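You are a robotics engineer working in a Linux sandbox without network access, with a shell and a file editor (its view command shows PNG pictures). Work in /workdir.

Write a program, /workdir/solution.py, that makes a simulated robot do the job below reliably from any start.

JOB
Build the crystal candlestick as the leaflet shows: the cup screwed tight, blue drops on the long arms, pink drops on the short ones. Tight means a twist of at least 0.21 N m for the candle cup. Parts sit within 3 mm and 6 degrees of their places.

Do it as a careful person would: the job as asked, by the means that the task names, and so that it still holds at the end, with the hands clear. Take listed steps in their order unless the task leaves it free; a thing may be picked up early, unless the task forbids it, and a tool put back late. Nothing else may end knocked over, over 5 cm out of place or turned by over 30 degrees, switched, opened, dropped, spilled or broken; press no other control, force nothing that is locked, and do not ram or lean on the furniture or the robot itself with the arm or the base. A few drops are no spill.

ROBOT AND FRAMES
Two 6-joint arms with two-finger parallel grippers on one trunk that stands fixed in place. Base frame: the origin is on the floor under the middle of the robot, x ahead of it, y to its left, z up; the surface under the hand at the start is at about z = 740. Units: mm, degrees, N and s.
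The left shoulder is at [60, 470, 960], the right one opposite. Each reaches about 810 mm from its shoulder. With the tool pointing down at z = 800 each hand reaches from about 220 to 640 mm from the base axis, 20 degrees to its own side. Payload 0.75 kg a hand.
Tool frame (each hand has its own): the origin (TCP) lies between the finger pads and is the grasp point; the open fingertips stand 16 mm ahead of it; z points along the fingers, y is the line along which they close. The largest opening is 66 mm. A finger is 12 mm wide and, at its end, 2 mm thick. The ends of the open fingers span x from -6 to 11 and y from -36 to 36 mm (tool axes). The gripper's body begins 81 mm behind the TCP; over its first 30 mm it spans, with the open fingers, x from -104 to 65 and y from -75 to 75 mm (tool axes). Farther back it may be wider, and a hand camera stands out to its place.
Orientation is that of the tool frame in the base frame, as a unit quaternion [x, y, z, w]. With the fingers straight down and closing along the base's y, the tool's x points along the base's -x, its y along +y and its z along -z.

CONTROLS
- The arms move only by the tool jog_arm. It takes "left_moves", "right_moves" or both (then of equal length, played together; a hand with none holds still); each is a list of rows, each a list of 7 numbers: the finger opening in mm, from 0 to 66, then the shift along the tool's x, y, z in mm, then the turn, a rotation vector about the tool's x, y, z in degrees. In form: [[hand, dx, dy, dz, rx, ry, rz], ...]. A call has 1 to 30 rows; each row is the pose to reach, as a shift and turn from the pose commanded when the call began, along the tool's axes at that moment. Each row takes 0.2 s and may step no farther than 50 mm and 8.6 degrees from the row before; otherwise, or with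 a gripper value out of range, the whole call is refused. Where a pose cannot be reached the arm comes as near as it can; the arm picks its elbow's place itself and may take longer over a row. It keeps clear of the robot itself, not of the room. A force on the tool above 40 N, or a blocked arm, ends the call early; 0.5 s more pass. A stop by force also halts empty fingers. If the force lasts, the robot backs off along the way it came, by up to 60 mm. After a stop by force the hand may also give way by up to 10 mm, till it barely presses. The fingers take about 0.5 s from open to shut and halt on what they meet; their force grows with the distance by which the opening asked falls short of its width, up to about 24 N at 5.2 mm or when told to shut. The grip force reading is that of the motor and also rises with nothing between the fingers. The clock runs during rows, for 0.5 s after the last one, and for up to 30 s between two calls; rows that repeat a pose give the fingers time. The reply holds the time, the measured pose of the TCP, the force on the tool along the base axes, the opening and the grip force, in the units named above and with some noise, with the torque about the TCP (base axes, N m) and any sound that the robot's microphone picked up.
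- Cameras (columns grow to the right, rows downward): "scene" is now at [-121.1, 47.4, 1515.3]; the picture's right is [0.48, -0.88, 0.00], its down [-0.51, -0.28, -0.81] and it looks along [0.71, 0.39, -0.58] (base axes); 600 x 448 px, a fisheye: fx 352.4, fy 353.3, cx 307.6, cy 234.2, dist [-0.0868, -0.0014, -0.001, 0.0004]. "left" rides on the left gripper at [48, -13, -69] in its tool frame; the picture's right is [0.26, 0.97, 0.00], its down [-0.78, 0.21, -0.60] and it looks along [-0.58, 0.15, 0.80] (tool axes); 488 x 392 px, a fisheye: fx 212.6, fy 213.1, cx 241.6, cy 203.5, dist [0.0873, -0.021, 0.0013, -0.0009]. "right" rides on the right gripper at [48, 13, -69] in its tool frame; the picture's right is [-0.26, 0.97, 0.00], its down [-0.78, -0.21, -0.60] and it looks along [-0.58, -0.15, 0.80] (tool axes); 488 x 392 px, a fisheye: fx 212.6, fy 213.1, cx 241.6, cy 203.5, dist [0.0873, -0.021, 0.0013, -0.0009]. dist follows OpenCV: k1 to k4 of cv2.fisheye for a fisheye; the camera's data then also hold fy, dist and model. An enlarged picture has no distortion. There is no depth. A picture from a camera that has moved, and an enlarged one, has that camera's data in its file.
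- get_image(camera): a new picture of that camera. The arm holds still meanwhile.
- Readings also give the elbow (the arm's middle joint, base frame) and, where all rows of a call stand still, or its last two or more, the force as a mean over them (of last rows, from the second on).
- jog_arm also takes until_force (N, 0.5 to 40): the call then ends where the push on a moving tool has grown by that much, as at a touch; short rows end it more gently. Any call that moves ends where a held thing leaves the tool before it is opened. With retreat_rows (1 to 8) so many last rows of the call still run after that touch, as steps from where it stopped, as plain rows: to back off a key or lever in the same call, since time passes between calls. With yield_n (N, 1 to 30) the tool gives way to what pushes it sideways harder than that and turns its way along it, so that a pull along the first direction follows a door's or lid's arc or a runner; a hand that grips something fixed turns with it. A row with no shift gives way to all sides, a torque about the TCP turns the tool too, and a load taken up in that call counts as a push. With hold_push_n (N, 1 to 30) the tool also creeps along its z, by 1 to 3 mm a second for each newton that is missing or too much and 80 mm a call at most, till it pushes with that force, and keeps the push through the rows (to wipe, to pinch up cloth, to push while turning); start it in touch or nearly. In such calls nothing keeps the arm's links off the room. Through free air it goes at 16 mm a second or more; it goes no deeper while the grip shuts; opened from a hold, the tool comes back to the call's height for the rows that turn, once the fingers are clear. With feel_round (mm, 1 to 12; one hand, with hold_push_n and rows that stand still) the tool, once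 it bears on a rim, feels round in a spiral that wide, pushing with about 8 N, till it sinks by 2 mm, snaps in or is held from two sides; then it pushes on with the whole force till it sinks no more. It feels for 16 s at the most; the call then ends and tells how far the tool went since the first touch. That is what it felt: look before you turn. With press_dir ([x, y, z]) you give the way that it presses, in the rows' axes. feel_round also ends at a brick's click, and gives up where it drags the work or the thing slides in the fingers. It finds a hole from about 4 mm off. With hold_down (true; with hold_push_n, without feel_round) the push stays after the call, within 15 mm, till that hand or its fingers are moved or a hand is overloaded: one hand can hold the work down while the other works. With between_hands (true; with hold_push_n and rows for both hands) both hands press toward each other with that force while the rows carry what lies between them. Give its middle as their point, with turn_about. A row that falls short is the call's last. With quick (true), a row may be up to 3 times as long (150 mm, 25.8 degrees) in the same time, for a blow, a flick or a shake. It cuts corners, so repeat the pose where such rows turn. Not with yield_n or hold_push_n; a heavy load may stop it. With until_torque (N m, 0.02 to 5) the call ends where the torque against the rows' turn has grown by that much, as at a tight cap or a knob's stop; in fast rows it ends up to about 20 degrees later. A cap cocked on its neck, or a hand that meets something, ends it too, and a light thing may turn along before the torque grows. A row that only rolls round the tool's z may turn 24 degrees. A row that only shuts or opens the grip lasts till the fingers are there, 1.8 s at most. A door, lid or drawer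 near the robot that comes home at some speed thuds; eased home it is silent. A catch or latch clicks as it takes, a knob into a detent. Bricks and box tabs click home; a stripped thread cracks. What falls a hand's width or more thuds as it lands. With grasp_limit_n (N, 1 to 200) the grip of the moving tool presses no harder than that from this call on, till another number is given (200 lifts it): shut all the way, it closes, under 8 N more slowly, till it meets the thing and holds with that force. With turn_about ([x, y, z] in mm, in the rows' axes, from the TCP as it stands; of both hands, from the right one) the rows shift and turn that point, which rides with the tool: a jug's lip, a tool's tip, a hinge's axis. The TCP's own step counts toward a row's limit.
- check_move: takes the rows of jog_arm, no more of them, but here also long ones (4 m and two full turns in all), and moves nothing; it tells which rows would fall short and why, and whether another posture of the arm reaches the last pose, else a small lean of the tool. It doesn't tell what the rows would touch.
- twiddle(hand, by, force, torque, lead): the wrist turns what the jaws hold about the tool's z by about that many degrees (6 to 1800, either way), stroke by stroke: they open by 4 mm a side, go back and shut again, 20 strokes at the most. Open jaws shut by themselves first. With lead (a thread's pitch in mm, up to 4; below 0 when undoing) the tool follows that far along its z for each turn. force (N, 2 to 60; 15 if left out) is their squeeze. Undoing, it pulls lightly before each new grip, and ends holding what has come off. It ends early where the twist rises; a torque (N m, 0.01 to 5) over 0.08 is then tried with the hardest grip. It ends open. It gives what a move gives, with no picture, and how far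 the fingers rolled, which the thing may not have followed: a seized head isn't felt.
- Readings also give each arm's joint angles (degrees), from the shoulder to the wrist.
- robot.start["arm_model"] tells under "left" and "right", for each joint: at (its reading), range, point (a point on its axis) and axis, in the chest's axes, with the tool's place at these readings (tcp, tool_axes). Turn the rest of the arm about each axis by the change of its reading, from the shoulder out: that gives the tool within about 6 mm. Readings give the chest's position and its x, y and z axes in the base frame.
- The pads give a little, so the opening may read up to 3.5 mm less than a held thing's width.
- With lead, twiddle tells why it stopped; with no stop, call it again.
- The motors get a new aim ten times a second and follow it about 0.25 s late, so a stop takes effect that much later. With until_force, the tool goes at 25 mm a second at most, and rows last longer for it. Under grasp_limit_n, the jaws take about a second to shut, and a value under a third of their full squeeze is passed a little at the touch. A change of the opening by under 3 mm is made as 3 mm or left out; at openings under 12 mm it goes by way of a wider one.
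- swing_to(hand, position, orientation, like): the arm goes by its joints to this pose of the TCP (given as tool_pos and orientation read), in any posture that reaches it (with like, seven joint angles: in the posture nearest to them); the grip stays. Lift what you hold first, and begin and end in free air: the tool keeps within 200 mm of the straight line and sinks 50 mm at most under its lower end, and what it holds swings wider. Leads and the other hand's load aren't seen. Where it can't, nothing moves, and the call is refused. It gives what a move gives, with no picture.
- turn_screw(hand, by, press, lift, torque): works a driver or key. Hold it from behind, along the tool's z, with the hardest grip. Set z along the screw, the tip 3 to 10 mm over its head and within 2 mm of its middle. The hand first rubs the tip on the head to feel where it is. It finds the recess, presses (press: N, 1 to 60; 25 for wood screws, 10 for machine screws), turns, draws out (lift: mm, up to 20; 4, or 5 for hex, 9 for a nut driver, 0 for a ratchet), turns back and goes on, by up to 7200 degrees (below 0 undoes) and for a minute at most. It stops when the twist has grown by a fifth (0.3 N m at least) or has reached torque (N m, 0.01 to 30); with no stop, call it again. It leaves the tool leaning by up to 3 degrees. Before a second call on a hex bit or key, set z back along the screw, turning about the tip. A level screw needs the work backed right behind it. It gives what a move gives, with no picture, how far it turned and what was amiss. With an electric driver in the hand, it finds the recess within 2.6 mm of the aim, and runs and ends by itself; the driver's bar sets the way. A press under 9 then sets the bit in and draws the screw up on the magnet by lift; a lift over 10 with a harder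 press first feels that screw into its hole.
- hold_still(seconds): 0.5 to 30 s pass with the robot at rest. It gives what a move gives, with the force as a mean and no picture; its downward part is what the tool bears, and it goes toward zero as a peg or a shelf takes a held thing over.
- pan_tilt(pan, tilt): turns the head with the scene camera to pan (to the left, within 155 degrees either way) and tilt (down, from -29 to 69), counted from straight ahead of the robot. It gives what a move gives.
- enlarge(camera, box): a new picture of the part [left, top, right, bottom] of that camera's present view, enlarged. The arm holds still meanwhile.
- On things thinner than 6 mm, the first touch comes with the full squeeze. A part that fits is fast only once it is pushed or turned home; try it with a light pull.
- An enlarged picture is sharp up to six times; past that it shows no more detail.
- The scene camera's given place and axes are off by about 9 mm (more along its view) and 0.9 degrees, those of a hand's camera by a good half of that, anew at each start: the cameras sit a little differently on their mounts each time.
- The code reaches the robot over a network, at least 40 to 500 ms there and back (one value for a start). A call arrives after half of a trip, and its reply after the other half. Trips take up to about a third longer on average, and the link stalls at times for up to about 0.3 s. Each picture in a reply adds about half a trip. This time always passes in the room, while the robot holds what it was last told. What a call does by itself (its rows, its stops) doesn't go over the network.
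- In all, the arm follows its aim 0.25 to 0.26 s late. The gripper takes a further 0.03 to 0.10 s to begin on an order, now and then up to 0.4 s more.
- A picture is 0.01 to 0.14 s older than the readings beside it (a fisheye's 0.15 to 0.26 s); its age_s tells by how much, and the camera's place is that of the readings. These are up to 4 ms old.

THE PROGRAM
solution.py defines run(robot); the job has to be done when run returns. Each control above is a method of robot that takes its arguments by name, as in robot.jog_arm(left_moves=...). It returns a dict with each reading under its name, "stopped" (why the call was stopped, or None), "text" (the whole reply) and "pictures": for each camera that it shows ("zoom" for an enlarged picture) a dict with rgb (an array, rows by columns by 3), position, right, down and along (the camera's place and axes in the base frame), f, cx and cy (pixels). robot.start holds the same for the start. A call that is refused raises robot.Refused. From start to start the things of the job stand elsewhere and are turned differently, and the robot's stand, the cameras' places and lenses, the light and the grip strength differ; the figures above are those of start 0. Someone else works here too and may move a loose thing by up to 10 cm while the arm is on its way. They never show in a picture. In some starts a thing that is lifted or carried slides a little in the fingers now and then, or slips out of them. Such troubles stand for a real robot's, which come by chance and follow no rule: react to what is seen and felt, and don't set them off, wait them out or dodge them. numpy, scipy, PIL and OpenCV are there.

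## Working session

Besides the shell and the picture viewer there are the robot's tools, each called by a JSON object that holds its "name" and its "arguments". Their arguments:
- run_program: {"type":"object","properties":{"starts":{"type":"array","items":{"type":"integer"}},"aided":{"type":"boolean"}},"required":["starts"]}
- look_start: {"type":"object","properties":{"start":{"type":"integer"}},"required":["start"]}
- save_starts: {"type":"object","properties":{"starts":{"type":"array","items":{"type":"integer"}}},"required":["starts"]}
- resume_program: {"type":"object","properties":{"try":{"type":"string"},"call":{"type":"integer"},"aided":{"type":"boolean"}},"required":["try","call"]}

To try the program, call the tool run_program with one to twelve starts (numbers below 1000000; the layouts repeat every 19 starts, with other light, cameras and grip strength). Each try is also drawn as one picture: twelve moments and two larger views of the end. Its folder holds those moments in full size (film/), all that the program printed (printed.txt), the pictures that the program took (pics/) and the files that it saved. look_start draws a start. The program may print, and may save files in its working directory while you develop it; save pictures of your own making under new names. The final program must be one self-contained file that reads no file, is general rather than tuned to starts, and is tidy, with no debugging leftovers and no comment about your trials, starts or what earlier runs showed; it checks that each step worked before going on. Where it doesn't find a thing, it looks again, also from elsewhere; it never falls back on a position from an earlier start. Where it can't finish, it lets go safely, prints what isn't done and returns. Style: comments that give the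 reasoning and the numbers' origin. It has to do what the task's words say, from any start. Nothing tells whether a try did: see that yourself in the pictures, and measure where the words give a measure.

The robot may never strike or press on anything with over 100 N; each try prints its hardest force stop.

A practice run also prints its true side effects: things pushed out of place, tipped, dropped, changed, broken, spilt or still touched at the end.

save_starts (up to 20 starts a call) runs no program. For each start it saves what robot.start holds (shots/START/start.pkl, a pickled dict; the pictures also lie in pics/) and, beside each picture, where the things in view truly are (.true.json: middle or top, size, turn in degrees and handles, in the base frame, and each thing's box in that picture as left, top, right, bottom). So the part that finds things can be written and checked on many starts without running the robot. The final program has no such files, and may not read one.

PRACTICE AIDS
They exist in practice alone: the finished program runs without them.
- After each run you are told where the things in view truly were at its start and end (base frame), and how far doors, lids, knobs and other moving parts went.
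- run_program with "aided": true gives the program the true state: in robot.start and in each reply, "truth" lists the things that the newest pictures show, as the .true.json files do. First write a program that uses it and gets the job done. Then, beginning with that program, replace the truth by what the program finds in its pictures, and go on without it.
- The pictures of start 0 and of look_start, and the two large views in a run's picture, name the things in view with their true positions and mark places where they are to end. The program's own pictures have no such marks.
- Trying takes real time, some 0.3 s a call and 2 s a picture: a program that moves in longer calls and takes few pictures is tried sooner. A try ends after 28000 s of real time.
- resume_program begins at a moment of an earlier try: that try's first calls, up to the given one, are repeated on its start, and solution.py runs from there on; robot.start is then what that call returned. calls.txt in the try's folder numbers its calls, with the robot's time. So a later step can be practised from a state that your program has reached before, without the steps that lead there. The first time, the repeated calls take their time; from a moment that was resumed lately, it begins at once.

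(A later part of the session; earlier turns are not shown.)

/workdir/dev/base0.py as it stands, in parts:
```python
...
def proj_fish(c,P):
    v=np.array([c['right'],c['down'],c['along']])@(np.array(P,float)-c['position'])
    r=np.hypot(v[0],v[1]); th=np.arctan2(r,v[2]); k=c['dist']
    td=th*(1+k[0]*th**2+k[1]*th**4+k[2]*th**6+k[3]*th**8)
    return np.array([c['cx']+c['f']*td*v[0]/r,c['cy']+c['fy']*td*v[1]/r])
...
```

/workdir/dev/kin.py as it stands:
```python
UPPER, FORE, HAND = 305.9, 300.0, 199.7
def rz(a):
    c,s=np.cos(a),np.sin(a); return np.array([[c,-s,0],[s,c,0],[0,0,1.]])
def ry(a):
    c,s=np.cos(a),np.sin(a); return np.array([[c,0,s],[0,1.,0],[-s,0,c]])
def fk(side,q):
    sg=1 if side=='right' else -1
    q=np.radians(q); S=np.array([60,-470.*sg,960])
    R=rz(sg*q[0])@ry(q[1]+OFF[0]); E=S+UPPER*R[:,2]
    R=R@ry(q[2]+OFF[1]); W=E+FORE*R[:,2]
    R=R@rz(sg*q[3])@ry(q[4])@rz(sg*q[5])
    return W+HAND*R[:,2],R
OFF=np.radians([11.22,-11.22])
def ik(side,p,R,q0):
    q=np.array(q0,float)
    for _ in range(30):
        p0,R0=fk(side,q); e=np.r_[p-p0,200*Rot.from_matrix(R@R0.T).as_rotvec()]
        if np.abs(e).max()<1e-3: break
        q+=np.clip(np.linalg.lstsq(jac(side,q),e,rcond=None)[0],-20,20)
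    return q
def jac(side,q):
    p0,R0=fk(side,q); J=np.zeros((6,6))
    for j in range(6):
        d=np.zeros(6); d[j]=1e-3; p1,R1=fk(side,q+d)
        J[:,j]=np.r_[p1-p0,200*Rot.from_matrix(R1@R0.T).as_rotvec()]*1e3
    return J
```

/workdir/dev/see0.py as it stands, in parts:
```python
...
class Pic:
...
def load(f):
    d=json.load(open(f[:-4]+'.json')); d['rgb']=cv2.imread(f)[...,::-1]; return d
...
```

View /tmp/a.png

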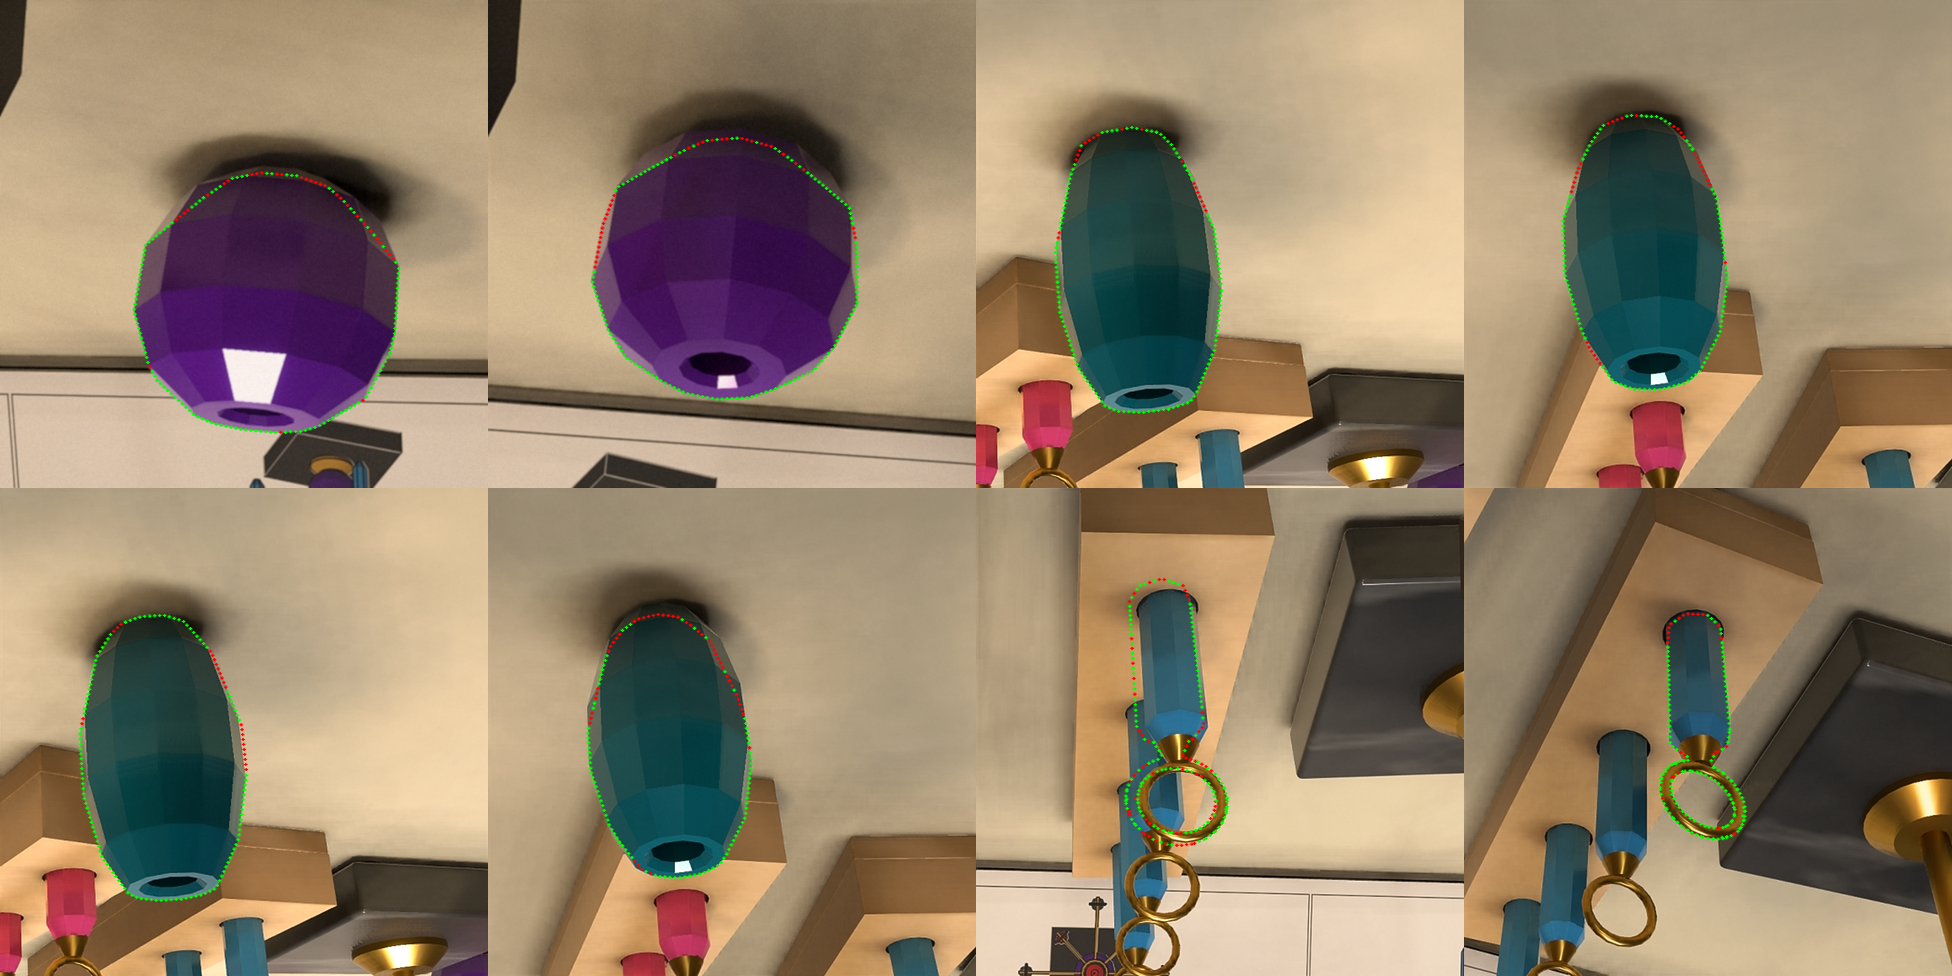

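```bash
cd /workdir
python3 - <<'E'
exec(open('/workdir/dev/geo.py').read())
import colorsys
rng=np.random.default_rng(0)
def hs(c):
    h,s,v=colorsys.rgb_to_hsv(*c); return [h*360,s,v]
out={}
for i in range(19):
    s=pickle.load(open(f'shots/{i}/start.pkl','rb')); row=[]
    for cam in('scene','left','right'):
        c=s['pictures'][cam]; im=c['rgb'].astype(float); H,W=im.shape[:2]
        U=np.array([proj_fish(c,[rng.uniform(280,650),rng.uniform(-400,400),740]) for _ in range(500)]).round().astype(int); U=U[(U[:,0]>40)&(U[:,0]<W-40)&(U[:,1]>10)&(U[:,1]<H-10)]
        px=im[U[:,1],U[:,0]]; px=px[px.sum(1)>np.percentile(px.sum(1),55)]; w=np.median(px,0); row.append(w.astype(int).tolist())
        for t in json.load(open(f'shots/{i}/pics/000_{cam}.true.json'))['things']:
            if 'box' not in t: continue
            l,tp,r,b=t['box']; p=(im[tp:b,l:r]/w).reshape(-1,3)
            if len(p)<150: continue
            sat=1-p.min(1)/(p.max(1)+.03); sat[p.max(1)<.15]=0; k=sat>np.percentile(sat,85 if 'crown' not in t['name'] else 97)
            if 'holder' in t['name']: k=p.sum(1)>np.percentile(p.sum(1),80)
            if 'foot' in t['name']: k=p.sum(1)<np.percentile(p.sum(1),45)
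            if k.any(): out.setdefault(t['name'],[]).append(hs(np.median(p[k],0)))
    if i%3==0: print(row)
for k,v in out.items():
    v=np.array(v); 
    if k in('candle',): v[:,0]=(v[:,0]+180)%360-180
    print(k,len(v),np.percentile(v,[10,50,90],axis=0).T.round(2).tolist())
log=pickle.load(open('/workdir/runs/009_start0/log.pkl','rb'))
print(np.array([np.percentile(l['pic']['rgb'].reshape(-1,3),70,axis=0) for l in log[:50:4]]).T)
for side in('left','right'):
    print(np.mean([l['R'].T@(l['pic']['position']-l['p']) for l in log if l['side']==side],0),np.mean([Pic(l['pic']).R@l['R'] for l in log if l['side']==side],0).round(4).tolist())
E
```

```text
[[220, 202, 165], [202, 176, 141], [212, 187, 151]]
[[202, 167, 128], [134, 125, 103], [197, 179, 145]]
[[204, 190, 161], [192, 177, 146], [187, 174, 145]]
[[224, 203, 167], [202, 184, 150], [217, 192, 155]]
[[193, 189, 162], [209, 193, 163], [197, 183, 150]]
[[215, 195, 156], [196, 183, 150], [193, 167, 128]]
[[232, 203, 157], [164, 147, 116], [184, 166, 135]]
candlestick foot 54 [[37.41, 224.46, 247.03], [0.03, 0.08, 0.13], [0.2, 0.3, 0.34]]
round stem bead 45 [[263.56, 264.87, 266.9], [0.78, 0.82, 0.84], [0.54, 0.7, 0.82]]
long stem bead 48 [[195.54, 197.5, 198.7], [0.72, 0.8, 0.83], [0.43, 0.55, 0.6]]
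hook crown 54 [[38.4, 41.43, 43.69], [0.43, 0.62, 0.71], [0.37, 0.47, 0.52]]
candle 49 [[-2.49, 0.87, 3.18], [0.72, 0.77, 0.81], [0.51, 0.64, 0.88]]
long prism drop 168 [[78.49, 204.32, 207.33], [0.25, 0.47, 0.57], [0.45, 0.56, 0.65]]
candle cup 47 [[33.51, 37.53, 42.71], [0.7, 0.95, 1.0], [0.27, 0.36, 0.57]]
drop holder 106 [[15.24, 26.91, 233.61], [0.01, 0.06, 0.18], [0.93, 1.0, 1.06]]
short prism drop 117 [[5.76, 347.83, 355.82], [0.53, 0.59, 0.68], [0.52, 0.61, 0.71]]
sample sign 3 [[4.76, 7.55, 20.44], [0.25, 0.28, 0.34], [0.53, 0.55, 0.57]]
[[149. 163. 185. 197. 204. 209. 193. 197. 219. 193. 167. 193. 186.]
 [128. 141. 162. 173. 179. 183. 169. 172. 191. 169. 145. 169. 157.]
 [100. 110. 130. 138. 143. 147. 135. 137. 153. 135. 114. 138. 120.]]
[ 48.4  -11.81 -68.92] [[0.256, 0.9667, -0.0002], [-0.7761, 0.2053, -0.5963], [-0.5764, 0.1528, 0.8028]]
[ 47.52  12.26 -69.35] [[-0.2561, 0.9667, -0.0005], [-0.7758, -0.2058, -0.5965], [-0.5767, -0.1524, 0.8026]]
```

```bash
cd /workdir && ls && wc -l dev/*.py && cat dev/base0.py dev/kin.py
```

```text
dev
mont.py
pics
runs
shots
solution.py
start0
   46 dev/base0.py
   42 dev/geo.py
   26 dev/kin.py
   20 dev/plot.py
   60 dev/see0.py
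  194 total
import numpy as np, cv2, pickle, time
from scipy.spatial.transform import Rotation as Rot
def tool_R(yaw, tilt=0, tilt_dir=None):
    # yaw: heading of tool -x ; tilt: fingers lean toward heading tilt_dir
    R=Rot.from_euler('z',yaw,degrees=True).as_matrix()@np.diag([-1.,1,-1])
    d=np.radians(yaw if tilt_dir is None else tilt_dir)
    ax=np.array([np.sin(d),-np.cos(d),0])
    return Rot.from_rotvec(ax*np.radians(tilt)).as_matrix()@R
LOG=[]
class Arm:
    def __init__(s,robot,side):
        s.robot,s.side=robot,side; s.take(robot.start); s.cp,s.cR=s.p.copy(),s.R.copy(); s.g=66
    def take(s,r):
        s.r=r; s.p=np.array(r[s.side+'_tool_pos'],float); s.R=Rot.from_quat(r[s.side+'_orientation']).as_matrix()
        s.q=np.array(r[s.side+'_joint angles']); s.F=np.array(r[s.side+'_contact_force']); s.w=r[s.side+'_grip_width']
    def swing(s,p,R):
        s.take(s.robot.swing_to(hand=s.side,position=[float(v) for v in p],orientation=[float(v) for v in Rot.from_matrix(R).as_quat()])); s.cp,s.cR=np.array(p,float),R
    def go(s,p=None,R=None,g=None,step=30,hold=0,**kw):
        p=s.cp if p is None else np.array(p,float); R=s.cR if R is None else R
        if g is not None: s.g=g
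        d=s.cR.T@(p-s.cp); rv=Rot.from_matrix(s.cR.T@R).as_rotvec(degrees=True)
        n=int(max(1,min(25,np.ceil(np.linalg.norm(d)/step)),np.ceil(np.linalg.norm(rv)/7)))
        rows=[[float(s.g)]+[float(v) for v in np.r_[d,rv]*min(1,(k+1)/n)] for k in range(n+hold)]
        r=s.robot.jog_arm(**{s.side+'_moves':rows},**kw); s.take(r); s.cp,s.cR=p,R
        return r
    def show(s,t=''):
        print(t,s.side,'cmd',s.cp.round(1),'err',(s.p-s.cp).round(1),'rot',Rot.from_matrix(s.R@s.cR.T).as_rotvec(degrees=True).round(1),'F',s.F,'q',s.q,'w',s.w,s.r['stopped'],s.r['clock'])
def proj_fish(c,P):
    v=np.array([c['right'],c['down'],c['along']])@(np.array(P,float)-c['position'])
    r=np.hypot(v[0],v[1]); th=np.arctan2(r,v[2]); k=c['dist']
    td=th*(1+k[0]*th**2+k[1]*th**4+k[2]*th**6+k[3]*th**8)
    return np.array([c['cx']+c['f']*td*v[0]/r,c['cy']+c['fy']*td*v[1]/r])
def zoom(robot,cam,c,P,half):
    u=np.clip(proj_fish(c,P),half,np.array(c['rgb'].shape[1::-1])-half); r=robot.enlarge(camera=cam,box=[float(u[0]-half),float(u[1]-half),float(u[0]+half),float(u[1]+half)]); return r
CAM={'left':np.array([48.,-13,-69]),'right':np.array([48.,13,-69])}
def look(arm,target,dist,elev,az):
    # put camera at dist from target, looking at heading az, elev below horizontal
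    sg=1 if arm.side=='left' else -1
    R=tool_R(az,90-elev-36)
    d=np.array([np.cos(np.radians(elev))*np.cos(np.radians(az)),np.cos(np.radians(elev))*np.sin(np.radians(az)),-np.sin(np.radians(elev))])
    cam=np.array(target)-d*dist
    p=cam-R@(CAM[arm.side]*[1,0,1])
    return p,R
def snap(robot,side,P,half):
    c=robot.get_image(camera=side)['pictures'][side]
    return zoom(robot,side,c,P,half)
UPPER, FORE, HAND = 305.9, 300.0, 199.7
def rz(a):
    c,s=np.cos(a),np.sin(a); return np.array([[c,-s,0],[s,c,0],[0,0,1.]])
def ry(a):
    c,s=np.cos(a),np.sin(a); return np.array([[c,0,s],[0,1.,0],[-s,0,c]])
def fk(side,q):
    sg=1 if side=='right' else -1
    q=np.radians(q); S=np.array([60,-470.*sg,960])
    R=rz(sg*q[0])@ry(q[1]+OFF[0]); E=S+UPPER*R[:,2]
    R=R@ry(q[2]+OFF[1]); W=E+FORE*R[:,2]
    R=R@rz(sg*q[3])@ry(q[4])@rz(sg*q[5])
    return W+HAND*R[:,2],R
OFF=np.radians([11.22,-11.22])
def ik(side,p,R,q0):
    q=np.array(q0,float)
    for _ in range(30):
        p0,R0=fk(side,q); e=np.r_[p-p0,200*Rot.from_matrix(R@R0.T).as_rotvec()]
        if np.abs(e).max()<1e-3: break
        q+=np.clip(np.linalg.lstsq(jac(side,q),e,rcond=None)[0],-20,20)
    return q
def jac(side,q):
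    p0,R0=fk(side,q); J=np.zeros((6,6))
    for j in range(6):
        d=np.zeros(6); d[j]=1e-3; p1,R1=fk(side,q+d)
        J[:,j]=np.r_[p1-p0,200*Rot.from_matrix(R1@R0.T).as_rotvec()]*1e3
    return J
```

```bash
cd /workdir && cat dev/see0.py dev/geo.py && cat solution.py && ls runs shots | head -60
```

```text
import json
from scipy.spatial import ConvexHull
class Pic:
    def __init__(s,d,white=None):
        s.rgb=d['rgb'].astype(np.float32); s.f,s.c=d['f'],np.array([d['cx'],d['cy']])
        s.pos=np.array(d['position'],float); u,_,v=np.linalg.svd(np.array([d['right'],d['down'],d['along']],float)); s.R=u@v
    def project(s,P):
        v=(P-s.pos)@s.R.T; return s.c+s.f*v[...,:2]/v[...,2:]
def load(f):
    d=json.load(open(f[:-4]+'.json')); d['rgb']=cv2.imread(f)[...,::-1]; return d
def lathe(profile,n=32,phase=0):
    a=np.radians(phase)+np.arange(n)*2*np.pi/n
    return np.array([[r*np.cos(t),r*np.sin(t),z] for r,z in profile for t in a])
def box(x0,x1,y0,y1,z0,z1):
    return np.array([[x,y,z] for x in(x0,x1) for y in(y0,y1) for z in(z0,z1)],float)
def outline(parts,pic,spacing=5):
    m=np.zeros(pic.rgb.shape[:2],np.uint8); S=[]
    for k,V in enumerate(parts):
        uv=pic.project(V); h=cv2.convexHull(uv.astype(np.float32),returnPoints=False)[:,0]
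        cv2.fillConvexPoly(m,np.round(uv[h]*16).astype(np.int32),1,shift=4)
        i,j=h,np.roll(h,-1); d=uv[j]-uv[i]; l=np.hypot(*d.T)+1e-9; c=np.r_[0,np.cumsum(l)]
        t=np.arange(spacing/2,c[-1],spacing); e=np.searchsorted(c,t)-1
        n=np.c_[d[:,1],-d[:,0]]/l[:,None]
        S.append(np.c_[np.full(len(e),k),i[e],j[e],(t-c[e])/l[e],n[e]])
    S=np.vstack(S); uv=pic.project(points(parts,S)); o=np.round(uv+2.5*S[:,4:]).astype(int)
    ok=((o>=4)&(o<np.array(m.shape[::-1])-4)).all(1); ok[ok]=m[o[ok,1],o[ok,0]]==0
    return S[ok]
def points(parts,S):
    off=np.r_[0,np.cumsum([len(p) for p in parts])]; V=np.vstack(parts); k=off[S[:,0].astype(int)]
    return V[k+S[:,1].astype(int)]*(1-S[:,3:4])+V[k+S[:,2].astype(int)]*S[:,3:4]
def edges(img,uv,n,L,signed):
    t=np.arange(-L-2,L+2.1,.5); tang=np.c_[-n[:,1],n[:,0]]; pr=0
    for w in(-1,0,1):
        xy=(uv[:,None]+w*tang[:,None]+t[None,:,None]*n[:,None]).astype(np.float32)
        pr=pr+cv2.remap(img,xy[...,0],xy[...,1],cv2.INTER_LINEAR,borderMode=cv2.BORDER_REPLICATE)/3
    g=pr[:,:-4]-pr[:,4:]; t=t[2:-2]
    g=np.linalg.norm(g,axis=2) if g.ndim==3 else g
    k=np.clip((g*np.exp(-.5*(t/L)**2)).argmax(1),2,len(t)-3); r=np.arange(len(k))
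    w=np.clip(np.stack([g[r,k+a] for a in range(-2,3)],1),0,None)**2+1e-12
    return t[k]+.5*(w*np.arange(-2,3)).sum(1)/w.sum(1), g[r,k]
def shapefit(build,x0,sig,pic,img,Ls=(30,20,12,8,5,4,3,3,3),thr=.03):
    x=np.array(x0,float); sig=np.array(sig,float)
    for L in Ls:
      for rep in range(2):
        parts=build(x); S=outline(parts,pic); uv=pic.project(points(parts,S)); n=S[:,4:]
        d,g=edges(img,uv,n,L,1)
        J=np.stack([((pic.project(points(build(x+np.eye(len(x))[i]*1e-3),S))-uv)*n).sum(1)*1e3 for i in range(len(x))],1)
        dx=0*x
        for it in range(6):
            r=d-J@dx; w=(g>thr)/(1+(r/(L/5))**2)**2/(L/3)**2
            H=J.T@(J*w[:,None])+np.diag(sig**-2); dx=np.linalg.solve(H,J.T@(w*d)-(x-x0)/sig**2)
        x+=dx
    return x,uv,n,d,np.sqrt(np.diag(np.linalg.inv(H)))
def overlay(pic,uv,n,d,s=1):
    im=cv2.resize(pic.rgb[...,::-1].astype(np.uint8),None,fx=s,fy=s,interpolation=cv2.INTER_CUBIC)
    for p,e in zip(uv,d): cv2.circle(im,tuple(np.round(((p+.5)*s-.5)*8).astype(int)),8,(0,255,0) if abs(e)<1.2 else (0,0,255),-1,cv2.LINE_AA,3)
    return im
def place(parts,x):
    R=Rot.from_rotvec(x[3:6]*[1,1,0],degrees=True).as_matrix()@rz(np.radians(x[5]))
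    return [p@R.T+x[:3] for p in parts]
exec(open('/workdir/dev/base0.py').read()); exec(open('/workdir/dev/kin.py').read()); exec(open('/workdir/dev/see0.py').read())
np.set_printoptions(suppress=True,linewidth=150,precision=2)
D='/workdir/runs/005_start0/pics/'
def maps(pic):
    r,g,b=np.moveaxis(cv2.GaussianBlur(pic.rgb,(0,0),.7)+6,2,0); s=r+g+b
    return dict(gold=np.clip((np.minimum(g,.8*r)-b)/s*3,0,1)*(r>g),purple=np.clip((b-g)/s*3,-.3,.3),teal=np.clip((b-r)/s*2,-.3,.3),red=np.clip((r-g)/s*2,0,.8),dark=-np.log(s)/2,blue=np.clip((b-r)/s*2,-.3,.3))
def coarse(parts,x,pic,img):
    m=np.zeros(img.shape[:2],np.float32)
    for V in place(parts,x): cv2.fillConvexPoly(m,cv2.convexHull(np.round(pic.project(V)).astype(np.int32)),1)
    m=m-cv2.GaussianBlur(m,(0,0),10)
    c=cv2.matchTemplate(cv2.copyMakeBorder(img,150,150,150,150,cv2.BORDER_REPLICATE),m,cv2.TM_CCORR); j,i=np.unravel_index(c.argmax(),c.shape)
    z=(x[:3]-pic.pos)@pic.R[2]; x=x.copy(); x[:3]+=z/pic.f*((i-150)*pic.R[0]+(j-150)*pic.R[1]); return x
ims=[]
def do(f,cls,mk,pose,sh,shs,**kw):
    pic=Pic(load(f if '/' in f else D+f+'_zoom.png')); img=maps(pic)[cls] if isinstance(cls,str) else cls(maps(pic))
    x=coarse(mk(np.array(sh,float)),np.array(pose,float),pic,img)
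    x,uv,n,d,sd=shapefit(lambda x:place(mk(x[6:]),x),np.r_[x,sh],np.r_[[10,10,10,4,4,8],shs],pic,img,**kw)
    print(f,'dpose',x[:6]-pose,'\n   shape',x[6:],'\n   sd',sd[6:],'inl',(abs(d)<1.2).mean().round(2)); ims.append(overlay(pic,uv,n,d)); return x
def do2(f,mk,x,shs,pose_sig=(10,10,10,4,4,8),Ls=(6,5,4,3,3,2)):
    pic=Pic(load(f if '/' in f else D+f+'_zoom.png')); img=np.sqrt(pic.rgb+4)/8
    x,uv,n,d,sd=shapefit(lambda x:place(mk(x[6:]),x),x,np.r_[pose_sig,shs],pic,img,Ls=Ls)
    print('   ->',x[:6],x[6:],'inl',(abs(d)<1.2).mean().round(2)); ims[-1]=overlay(pic,uv,n,d); return x
def save(cols=3):
    while len(ims)%cols: ims.append(ims[0]*0)
    cv2.imwrite('/tmp/a.png',np.vstack([np.hstack(ims[i:i+cols]) for i in range(0,len(ims),cols)]))
def multifit(views,x0,sig,Ls,thr=.03):
    # views: (build, pic, img, keep)
    x=np.array(x0,float); sig=np.array(sig,float); I=np.eye(len(x))
    for L in Ls:
        JJ,DD,GG,O=[],[],[],[]
        for build,pic,img,keep in views:
            parts=build(x); S=outline(parts,pic)
            if keep: S=S[keep(points(parts,S))]
            uv=pic.project(points(parts,S)); n=S[:,4:]; d,g=edges(img,uv,n,L,1)
            JJ.append(np.stack([((pic.project(points(build(x+I[i]*1e-3),S))-uv)*n).sum(1)*1e3 for i in range(len(x))],1)); DD.append(d); GG.append(g); O.append((pic,uv,n,d))
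        J,d,g=np.vstack(JJ),np.concatenate(DD),np.concatenate(GG); dx=0*x
        for it in range(6):
            r=d-J@dx; w=(g>thr)/(1+(r/(L/4))**2)**2/(L/3)**2
            H=J.T@(J*w[:,None])+np.diag(sig**-2); dx=np.linalg.solve(H,J.T@(w*d)-(x-x0)/sig**2)
        x+=dx
    print('inl',(abs(d)<1.2).mean().round(2),'mad',np.median(abs(d)).round(2))
    return x,O
import numpy as np, cv2, pickle, time
from scipy.spatial.transform import Rotation as Rot
def tool_R(yaw, tilt=0, tilt_dir=None):
    # yaw: heading of tool -x ; tilt: fingers lean toward heading tilt_dir
    R=Rot.from_euler('z',yaw,degrees=True).as_matrix()@np.diag([-1.,1,-1])
    d=np.radians(yaw if tilt_dir is None else tilt_dir)
    ax=np.array([np.sin(d),-np.cos(d),0])
    return Rot.from_rotvec(ax*np.radians(tilt)).as_matrix()@R
LOG=[]
class Arm:
    def __init__(s,robot,side):
        s.robot,s.side=robot,side; s.take(robot.start); s.cp,s.cR=s.p.copy(),s.R.copy(); s.g=66
    def take(s,r):
        s.r=r; s.p=np.array(r[s.side+'_tool_pos'],float); s.R=Rot.from_quat(r[s.side+'_orientation']).as_matrix()
        s.q=np.array(r[s.side+'_joint angles']); s.F=np.array(r[s.side+'_contact_force']); s.w=r[s.side+'_grip_width']
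    def swing(s,p,R):
        s.take(s.robot.swing_to(hand=s.side,position=[float(v) for v in p],orientation=[float(v) for v in Rot.from_matrix(R).as_quat()])); s.cp,s.cR=np.array(p,float),R
    def go(s,p=None,R=None,g=None,step=30,hold=0,**kw):
        p=s.cp if p is None else np.array(p,float); R=s.cR if R is None else R
        if g is not None: s.g=g
        d=s.cR.T@(p-s.cp); rv=Rot.from_matrix(s.cR.T@R).as_rotvec(degrees=True)
        n=int(max(1,min(25,np.ceil(np.linalg.norm(d)/step)),np.ceil(np.linalg.norm(rv)/7)))
        rows=[[float(s.g)]+[float(v) for v in np.r_[d,rv]*min(1,(k+1)/n)] for k in range(n+hold)]
        r=s.robot.jog_arm(**{s.side+'_moves':rows},**kw); s.take(r); s.cp,s.cR=p,R
        return r
    def show(s,t=''):
        print(t,s.side,'cmd',s.cp.round(1),'err',(s.p-s.cp).round(1),'rot',Rot.from_matrix(s.R@s.cR.T).as_rotvec(degrees=True).round(1),'F',s.F,'q',s.q,'w',s.w,s.r['stopped'],s.r['clock'])
def proj_fish(c,P):
    v=np.array([c['right'],c['down'],c['along']])@(np.array(P,float)-c['position'])
    r=np.hypot(v[0],v[1]); th=np.arctan2(r,v[2]); k=c['dist']
    td=th*(1+k[0]*th**2+k[1]*th**4+k[2]*th**6+k[3]*th**8)
    return np.array([c['cx']+c['f']*td*v[0]/r,c['cy']+c['fy']*td*v[1]/r])
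def zoom(robot,cam,c,P,half):
    u=np.clip(proj_fish(c,P),half,np.array(c['rgb'].shape[1::-1])-half); r=robot.enlarge(camera=cam,box=[float(u[0]-half),float(u[1]-half),float(u[0]+half),float(u[1]+half)]); return r
CAM={'left':np.array([48.,-13,-69]),'right':np.array([48.,13,-69])}
def look(arm,target,dist,elev,az):
    # put camera at dist from target, looking at heading az, elev below horizontal
    sg=1 if arm.side=='left' else -1
    R=tool_R(az,90-elev-36)
    d=np.array([np.cos(np.radians(elev))*np.cos(np.radians(az)),np.cos(np.radians(elev))*np.sin(np.radians(az)),-np.sin(np.radians(elev))])
    cam=np.array(target)-d*dist
    p=cam-R@(CAM[arm.side]*[1,0,1])
    return p,R
def snap(robot,side,P,half):
    c=robot.get_image(camera=side)['pictures'][side]
    return zoom(robot,side,c,P,half)
UPPER, FORE, HAND = 305.9, 300.0, 199.7
def rz(a):
    c,s=np.cos(a),np.sin(a); return np.array([[c,-s,0],[s,c,0],[0,0,1.]])
def ry(a):
    c,s=np.cos(a),np.sin(a); return np.array([[c,0,s],[0,1.,0],[-s,0,c]])
def fk(side,q):
    sg=1 if side=='right' else -1
    q=np.radians(q); S=np.array([60,-470.*sg,960])
    R=rz(sg*q[0])@ry(q[1]+OFF[0]); E=S+UPPER*R[:,2]
    R=R@ry(q[2]+OFF[1]); W=E+FORE*R[:,2]
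    R=R@rz(sg*q[3])@ry(q[4])@rz(sg*q[5])
    return W+HAND*R[:,2],R
OFF=np.radians([11.22,-11.22])
def ik(side,p,R,q0):
    q=np.array(q0,float)
    for _ in range(30):
        p0,R0=fk(side,q); e=np.r_[p-p0,200*Rot.from_matrix(R@R0.T).as_rotvec()]
        if np.abs(e).max()<1e-3: break
        q+=np.clip(np.linalg.lstsq(jac(side,q),e,rcond=None)[0],-20,20)
    return q
def jac(side,q):
    p0,R0=fk(side,q); J=np.zeros((6,6))
    for j in range(6):
        d=np.zeros(6); d[j]=1e-3; p1,R1=fk(side,q+d)
        J[:,j]=np.r_[p1-p0,200*Rot.from_matrix(R1@R0.T).as_rotvec()]*1e3
    return J
def run(robot):
    L,R=Arm(robot,'left'),Arm(robot,'right')
    R.swing([330,-560,1080],tool_R(0))
    cam={s:robot.start['pictures'][s] for s in('left','right')}
    mount={}
    for A in (L,):pass
    for s in cam:
        Rt=Rot.from_quat(robot.start[s+'_orientation']).as_matrix(); c=cam[s]
        mount[s]=(Rt.T@(np.array(c['position'])-robot.start[s+'_tool_pos']),[Rt.T@c[k] for k in('right','down','along')])
    log=[]; rng=np.random.default_rng(1)
    def shot(A,P,size,tag):
        c=dict(cam[A.side]); m=mount[A.side]; c['position']=A.p+A.R@m[0]
        for k,v in zip(('right','down','along'),m[1]): c[k]=A.R@v
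        h=min(190,max(41,213*size/np.linalg.norm(np.array(P)-c['position'])))
        r=zoom(robot,A.side,c,P,h); log.append(dict(tag=tag,side=A.side,p=A.p,R=A.R,q=np.delete(A.q,2),w=A.w,cp=A.cp,cR=A.cR,pic=r['pictures']['zoom'],truth=r['truth'])); pickle.dump(log,open('log.pkl','wb'))
    def where(name,i=0):
        return np.array([t['centre'] for t in log[-1]['truth'] if t['name']==name][i])
    def view(A,T,dist,elev,az,size,tag,zs=950):
        p,Rm=look(A,T,dist,elev,az)
        if zs:
            A.go(A.cp+[0,0,max(0,zs-A.cp[2])])
            try: A.swing([p[0],p[1],max(zs,p[2])],Rm)
            except robot.Refused as e: print(tag,e); return
        A.go(p,Rm,hold=2); shot(A,T,size,tag)
    L.swing([400,420,900],tool_R(0))
    for g in (66,45,25,10,0,66):
        L.go(g=g,hold=5); shot(L,L.p+L.R@[0,0,0],65,'fing')
    for k in range(36):
        el=rng.uniform(28,70); az=-25+rng.uniform(-1,1)*(35 if k<24 else 130)
        if k>=24: el=rng.uniform(52,62)
        try: view(L,[496,295,748],rng.uniform(230,330),el,az,110,'crown',zs=0 if k<24 and k else 930)
        except robot.Refused as e: print(e)
    for el,az in((22,-30),(35,-10),(45,-45),(30,-50)): view(L,[622,87,761],175,el,az,42,'round')
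    for el,az in((30,-40),(42,-70)): view(L,[538,-27,830],290,el,az,120,'foot'); shot(L,[538,-27,880],30,'stem')
    L.go(L.cp+[0,0,100]); L.swing([330,560,1080],tool_R(0))
    R.swing([400,-440,900],tool_R(0))
    for g in (66,45,25,10,0,66):
        R.go(g=g,hold=5); shot(R,R.p+R.R@[0,0,0],65,'fing')
    for el,az in((35,10),(45,30),(32,50),(55,0)): view(R,[497,-128,800],190,el,az,50,'drop'); shot(R,[566,-129,770],120,'holder')
    shot(R,[372,-216,768],50,'x'); T=where('long stem bead')
    for el,az in((25,30),(35,10),(50,45),(30,60)): view(R,T,190,el,az,45,'long'); T=where('long stem bead')
    pickle.dump(log,open('log.pkl','wb'))
runs:
002_start0
003_start0
004_start0
005_start0
006_start4
007_start16
008_start0
009_start0

shots:
0
1
10
11
12
13
14
15
16
17
18
2
3
4
5
6
7
8
9
```

```bash
cd /workdir && ls start0/pics runs/005_start0/pics | head -60; cat mont.py; python3 -c "
import json
d=json.load(open('shots/0/pics/000_scene.true.json'))
for t in (d if isinstance(d,list) else d.get('things',d)): print(t)
" | cut -c1-260
```

```text
runs/005_start0/pics:
000_left.json
000_left.png
000_right.json
000_right.png
000_scene.json
000_scene.png
006_left.json
006_left.png
007_zoom.json
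007_zoom.png
008_zoom.json
008_zoom.png
013_left.json
013_left.png
014_zoom.json
014_zoom.png
015_zoom.json
015_zoom.png
020_left.json
020_left.png
021_zoom.json
021_zoom.png
026_left.json
026_left.png
027_zoom.json
027_zoom.png
032_left.json
032_left.png
033_zoom.json
033_zoom.png
040_right.json
040_right.png
041_zoom.json
041_zoom.png
042_zoom.json
042_zoom.png
047_right.json
047_right.png
048_zoom.json
048_zoom.png
053_right.json
053_right.png
054_zoom.json
054_zoom.png
055_zoom.json
055_zoom.png

start0/pics:
000_left.json
000_left.png
000_right.json
000_right.png
000_scene.json
000_scene.png
import sys,cv2,numpy as np
# usage: mont.py out cols size files...
out,cols,size=sys.argv[1],int(sys.argv[2]),int(sys.argv[3])
ims=[]
for f in sys.argv[4:]:
    im=cv2.imread(f)
    s=size/max(im.shape[:2]); im=cv2.resize(im,None,fx=s,fy=s,interpolation=cv2.INTER_AREA if s<1 else cv2.INTER_CUBIC)
    cv2.putText(im,f.split('/')[-1][:-4],(3,14),0,0.5,(0,255,255),1)
    ims.append(im)
h=max(i.shape[0] for i in ims);w=max(i.shape[1] for i in ims)
rows=(len(ims)+cols-1)//cols
M=np.zeros((rows*h,cols*w,3),np.uint8)
for k,i in enumerate(ims): M[k//cols*h:k//cols*h+i.shape[0],k%cols*w:k%cols*w+i.shape[1]]=i
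cv2.imwrite(out,M)
{'name': 'candlestick foot', 'centre': [538.0, -27.0, 817.0], 'size': [100.0, 100.0, 153.0], 'yaw': 3.0, 'tilt': 0, 'foot_top_z': [740.0, 893.0], 'box': [425, 303, 468, 361]}
{'name': 'round stem bead', 'centre': [622.0, 87.0, 761.0], 'size': [48.0, 48.0, 42.0], 'yaw': 54.0, 'tilt': 0, 'foot_top_z': [740.0, 782.0], 'box': [411, 298, 427, 312]}
{'name': 'long stem bead', 'centre': [372.0, -216.0, 768.0], 'size': [34.0, 34.0, 56.0], 'yaw': 149.0, 'tilt': 0, 'foot_top_z': [740.0, 796.0], 'box': [486, 390, 504, 409]}
{'name': 'hook crown', 'centre': [496.0, 295.0, 748.0], 'size': [168.0, 168.0, 16.0], 'yaw': 131.0, 'tilt': 0, 'foot_top_z': [740.0, 756.0], 'box': [311, 290, 366, 336]}
{'name': 'candle', 'centre': [405.0, 39.0, 775.0], 'size': [21.0, 21.0, 71.0], 'yaw': 180.0, 'tilt': 0, 'foot_top_z': [740.0, 811.0], 'box': [407, 352, 420, 372]}
{'name': 'long prism drop', 'centre': [497.0, -128.0, 789.0], 'size': [14.0, 20.0, 82.0], 'yaw': -1.0, 'tilt': 0, 'foot_top_z': [748.0, 830.0], 'box': [473, 341, 487, 358]}
{'name': 'long prism drop', 'centre': [543.0, -128.0, 789.0], 'size': [14.0, 20.0, 82.0], 'yaw': -1.0, 'tilt': 0, 'foot_top_z': [748.0, 830.0], 'box': [477, 328, 491, 346]}
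{'name': 'long prism drop', 'centre': [589.0, -129.0, 789.0], 'size': [14.0, 20.0, 82.0], 'yaw': -1.0, 'tilt': 0, 'foot_top_z': [748.0, 830.0], 'box': [479, 316, 493, 335]}
{'name': 'long prism drop', 'centre': [635.0, -130.0, 789.0], 'size': [14.0, 20.0, 82.0], 'yaw': -1.0, 'tilt': 0, 'foot_top_z': [748.0, 830.0], 'box': [483, 306, 495, 323]}
{'name': 'short prism drop', 'centre': [458.0, -205.0, 778.0], 'size': [14.0, 20.0, 60.0], 'yaw': -9.0, 'tilt': 0, 'foot_top_z': [748.0, 808.0], 'box': [494, 364, 505, 377]}
{'name': 'short prism drop', 'centre': [504.0, -212.0, 778.0], 'size': [14.0, 20.0, 60.0], 'yaw': -9.0, 'tilt': 0, 'foot_top_z': [748.0, 808.0], 'box': [499, 353, 510, 365]}
{'name': 'short prism drop', 'centre': [549.0, -219.0, 778.0], 'size': [14.0, 20.0, 60.0], 'yaw': -9.0, 'tilt': 0, 'foot_top_z': [748.0, 808.0]}
{'name': 'short prism drop', 'centre': [595.0, -226.0, 778.0], 'size': [14.0, 20.0, 60.0], 'yaw': -9.0, 'tilt': 0, 'foot_top_z': [748.0, 808.0]}
{'name': 'candle cup', 'centre': [462.0, 65.0, 755.0], 'size': [31.0, 31.0, 31.0], 'yaw': -160.0, 'tilt': 0, 'foot_top_z': [740.0, 771.0], 'box': [403, 338, 416, 353]}
{'name': 'drop holder', 'centre': [527.0, -215.0, 753.0], 'size': [44.0, 190.0, 26.0], 'yaw': -99.0, 'tilt': 0, 'foot_top_z': [740.0, 766.0], 'box': [482, 333, 518, 392]}
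{'name': 'drop holder', 'centre': [566.0, -129.0, 753.0], 'size': [44.0, 190.0, 26.0], 'yaw': -91.0, 'tilt': 0, 'foot_top_z': [740.0, 766.0], 'box': [463, 311, 492, 373]}
```

View /workdir/start0/pics/000_scene.png

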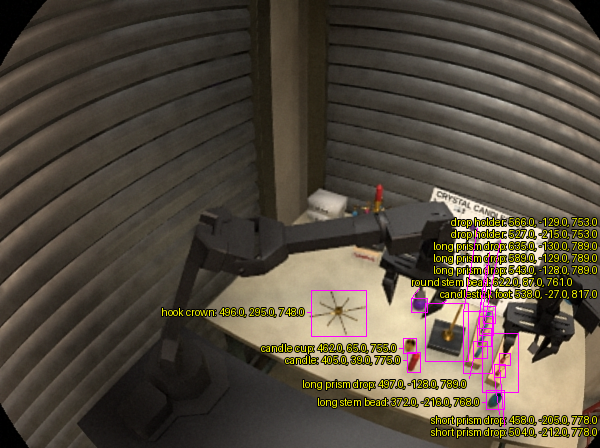

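```bash
cd /workdir && python3 mont.py /tmp/a.png 4 330 runs/005_start0/pics/*zoom.png && ls runs/003_start0/pics runs/004_start0/pics runs/002_start0/pics | head -50
```

```text
runs/002_start0/pics:
000_left.json
000_left.png
000_right.json
000_right.png
000_scene.json
000_scene.png
005_scene.json
005_scene.png
006_zoom.json
006_zoom.png
007_zoom.json
007_zoom.png
008_zoom.json
008_zoom.png
009_zoom.json
009_zoom.png
010_zoom.json
010_zoom.png
011_zoom.json
011_zoom.png
012_zoom.json
012_zoom.png
013_zoom.json
013_zoom.png

runs/003_start0/pics:
000_left.json
000_left.png
000_right.json
000_right.png
000_scene.json
000_scene.png
004_left.json
004_left.png
005_zoom.json
005_zoom.png

runs/004_start0/pics:
000_left.json
000_left.png
000_right.json
000_right.png
000_scene.json
000_scene.png
006_left.json
006_left.png
007_zoom.json
007_zoom.png
```

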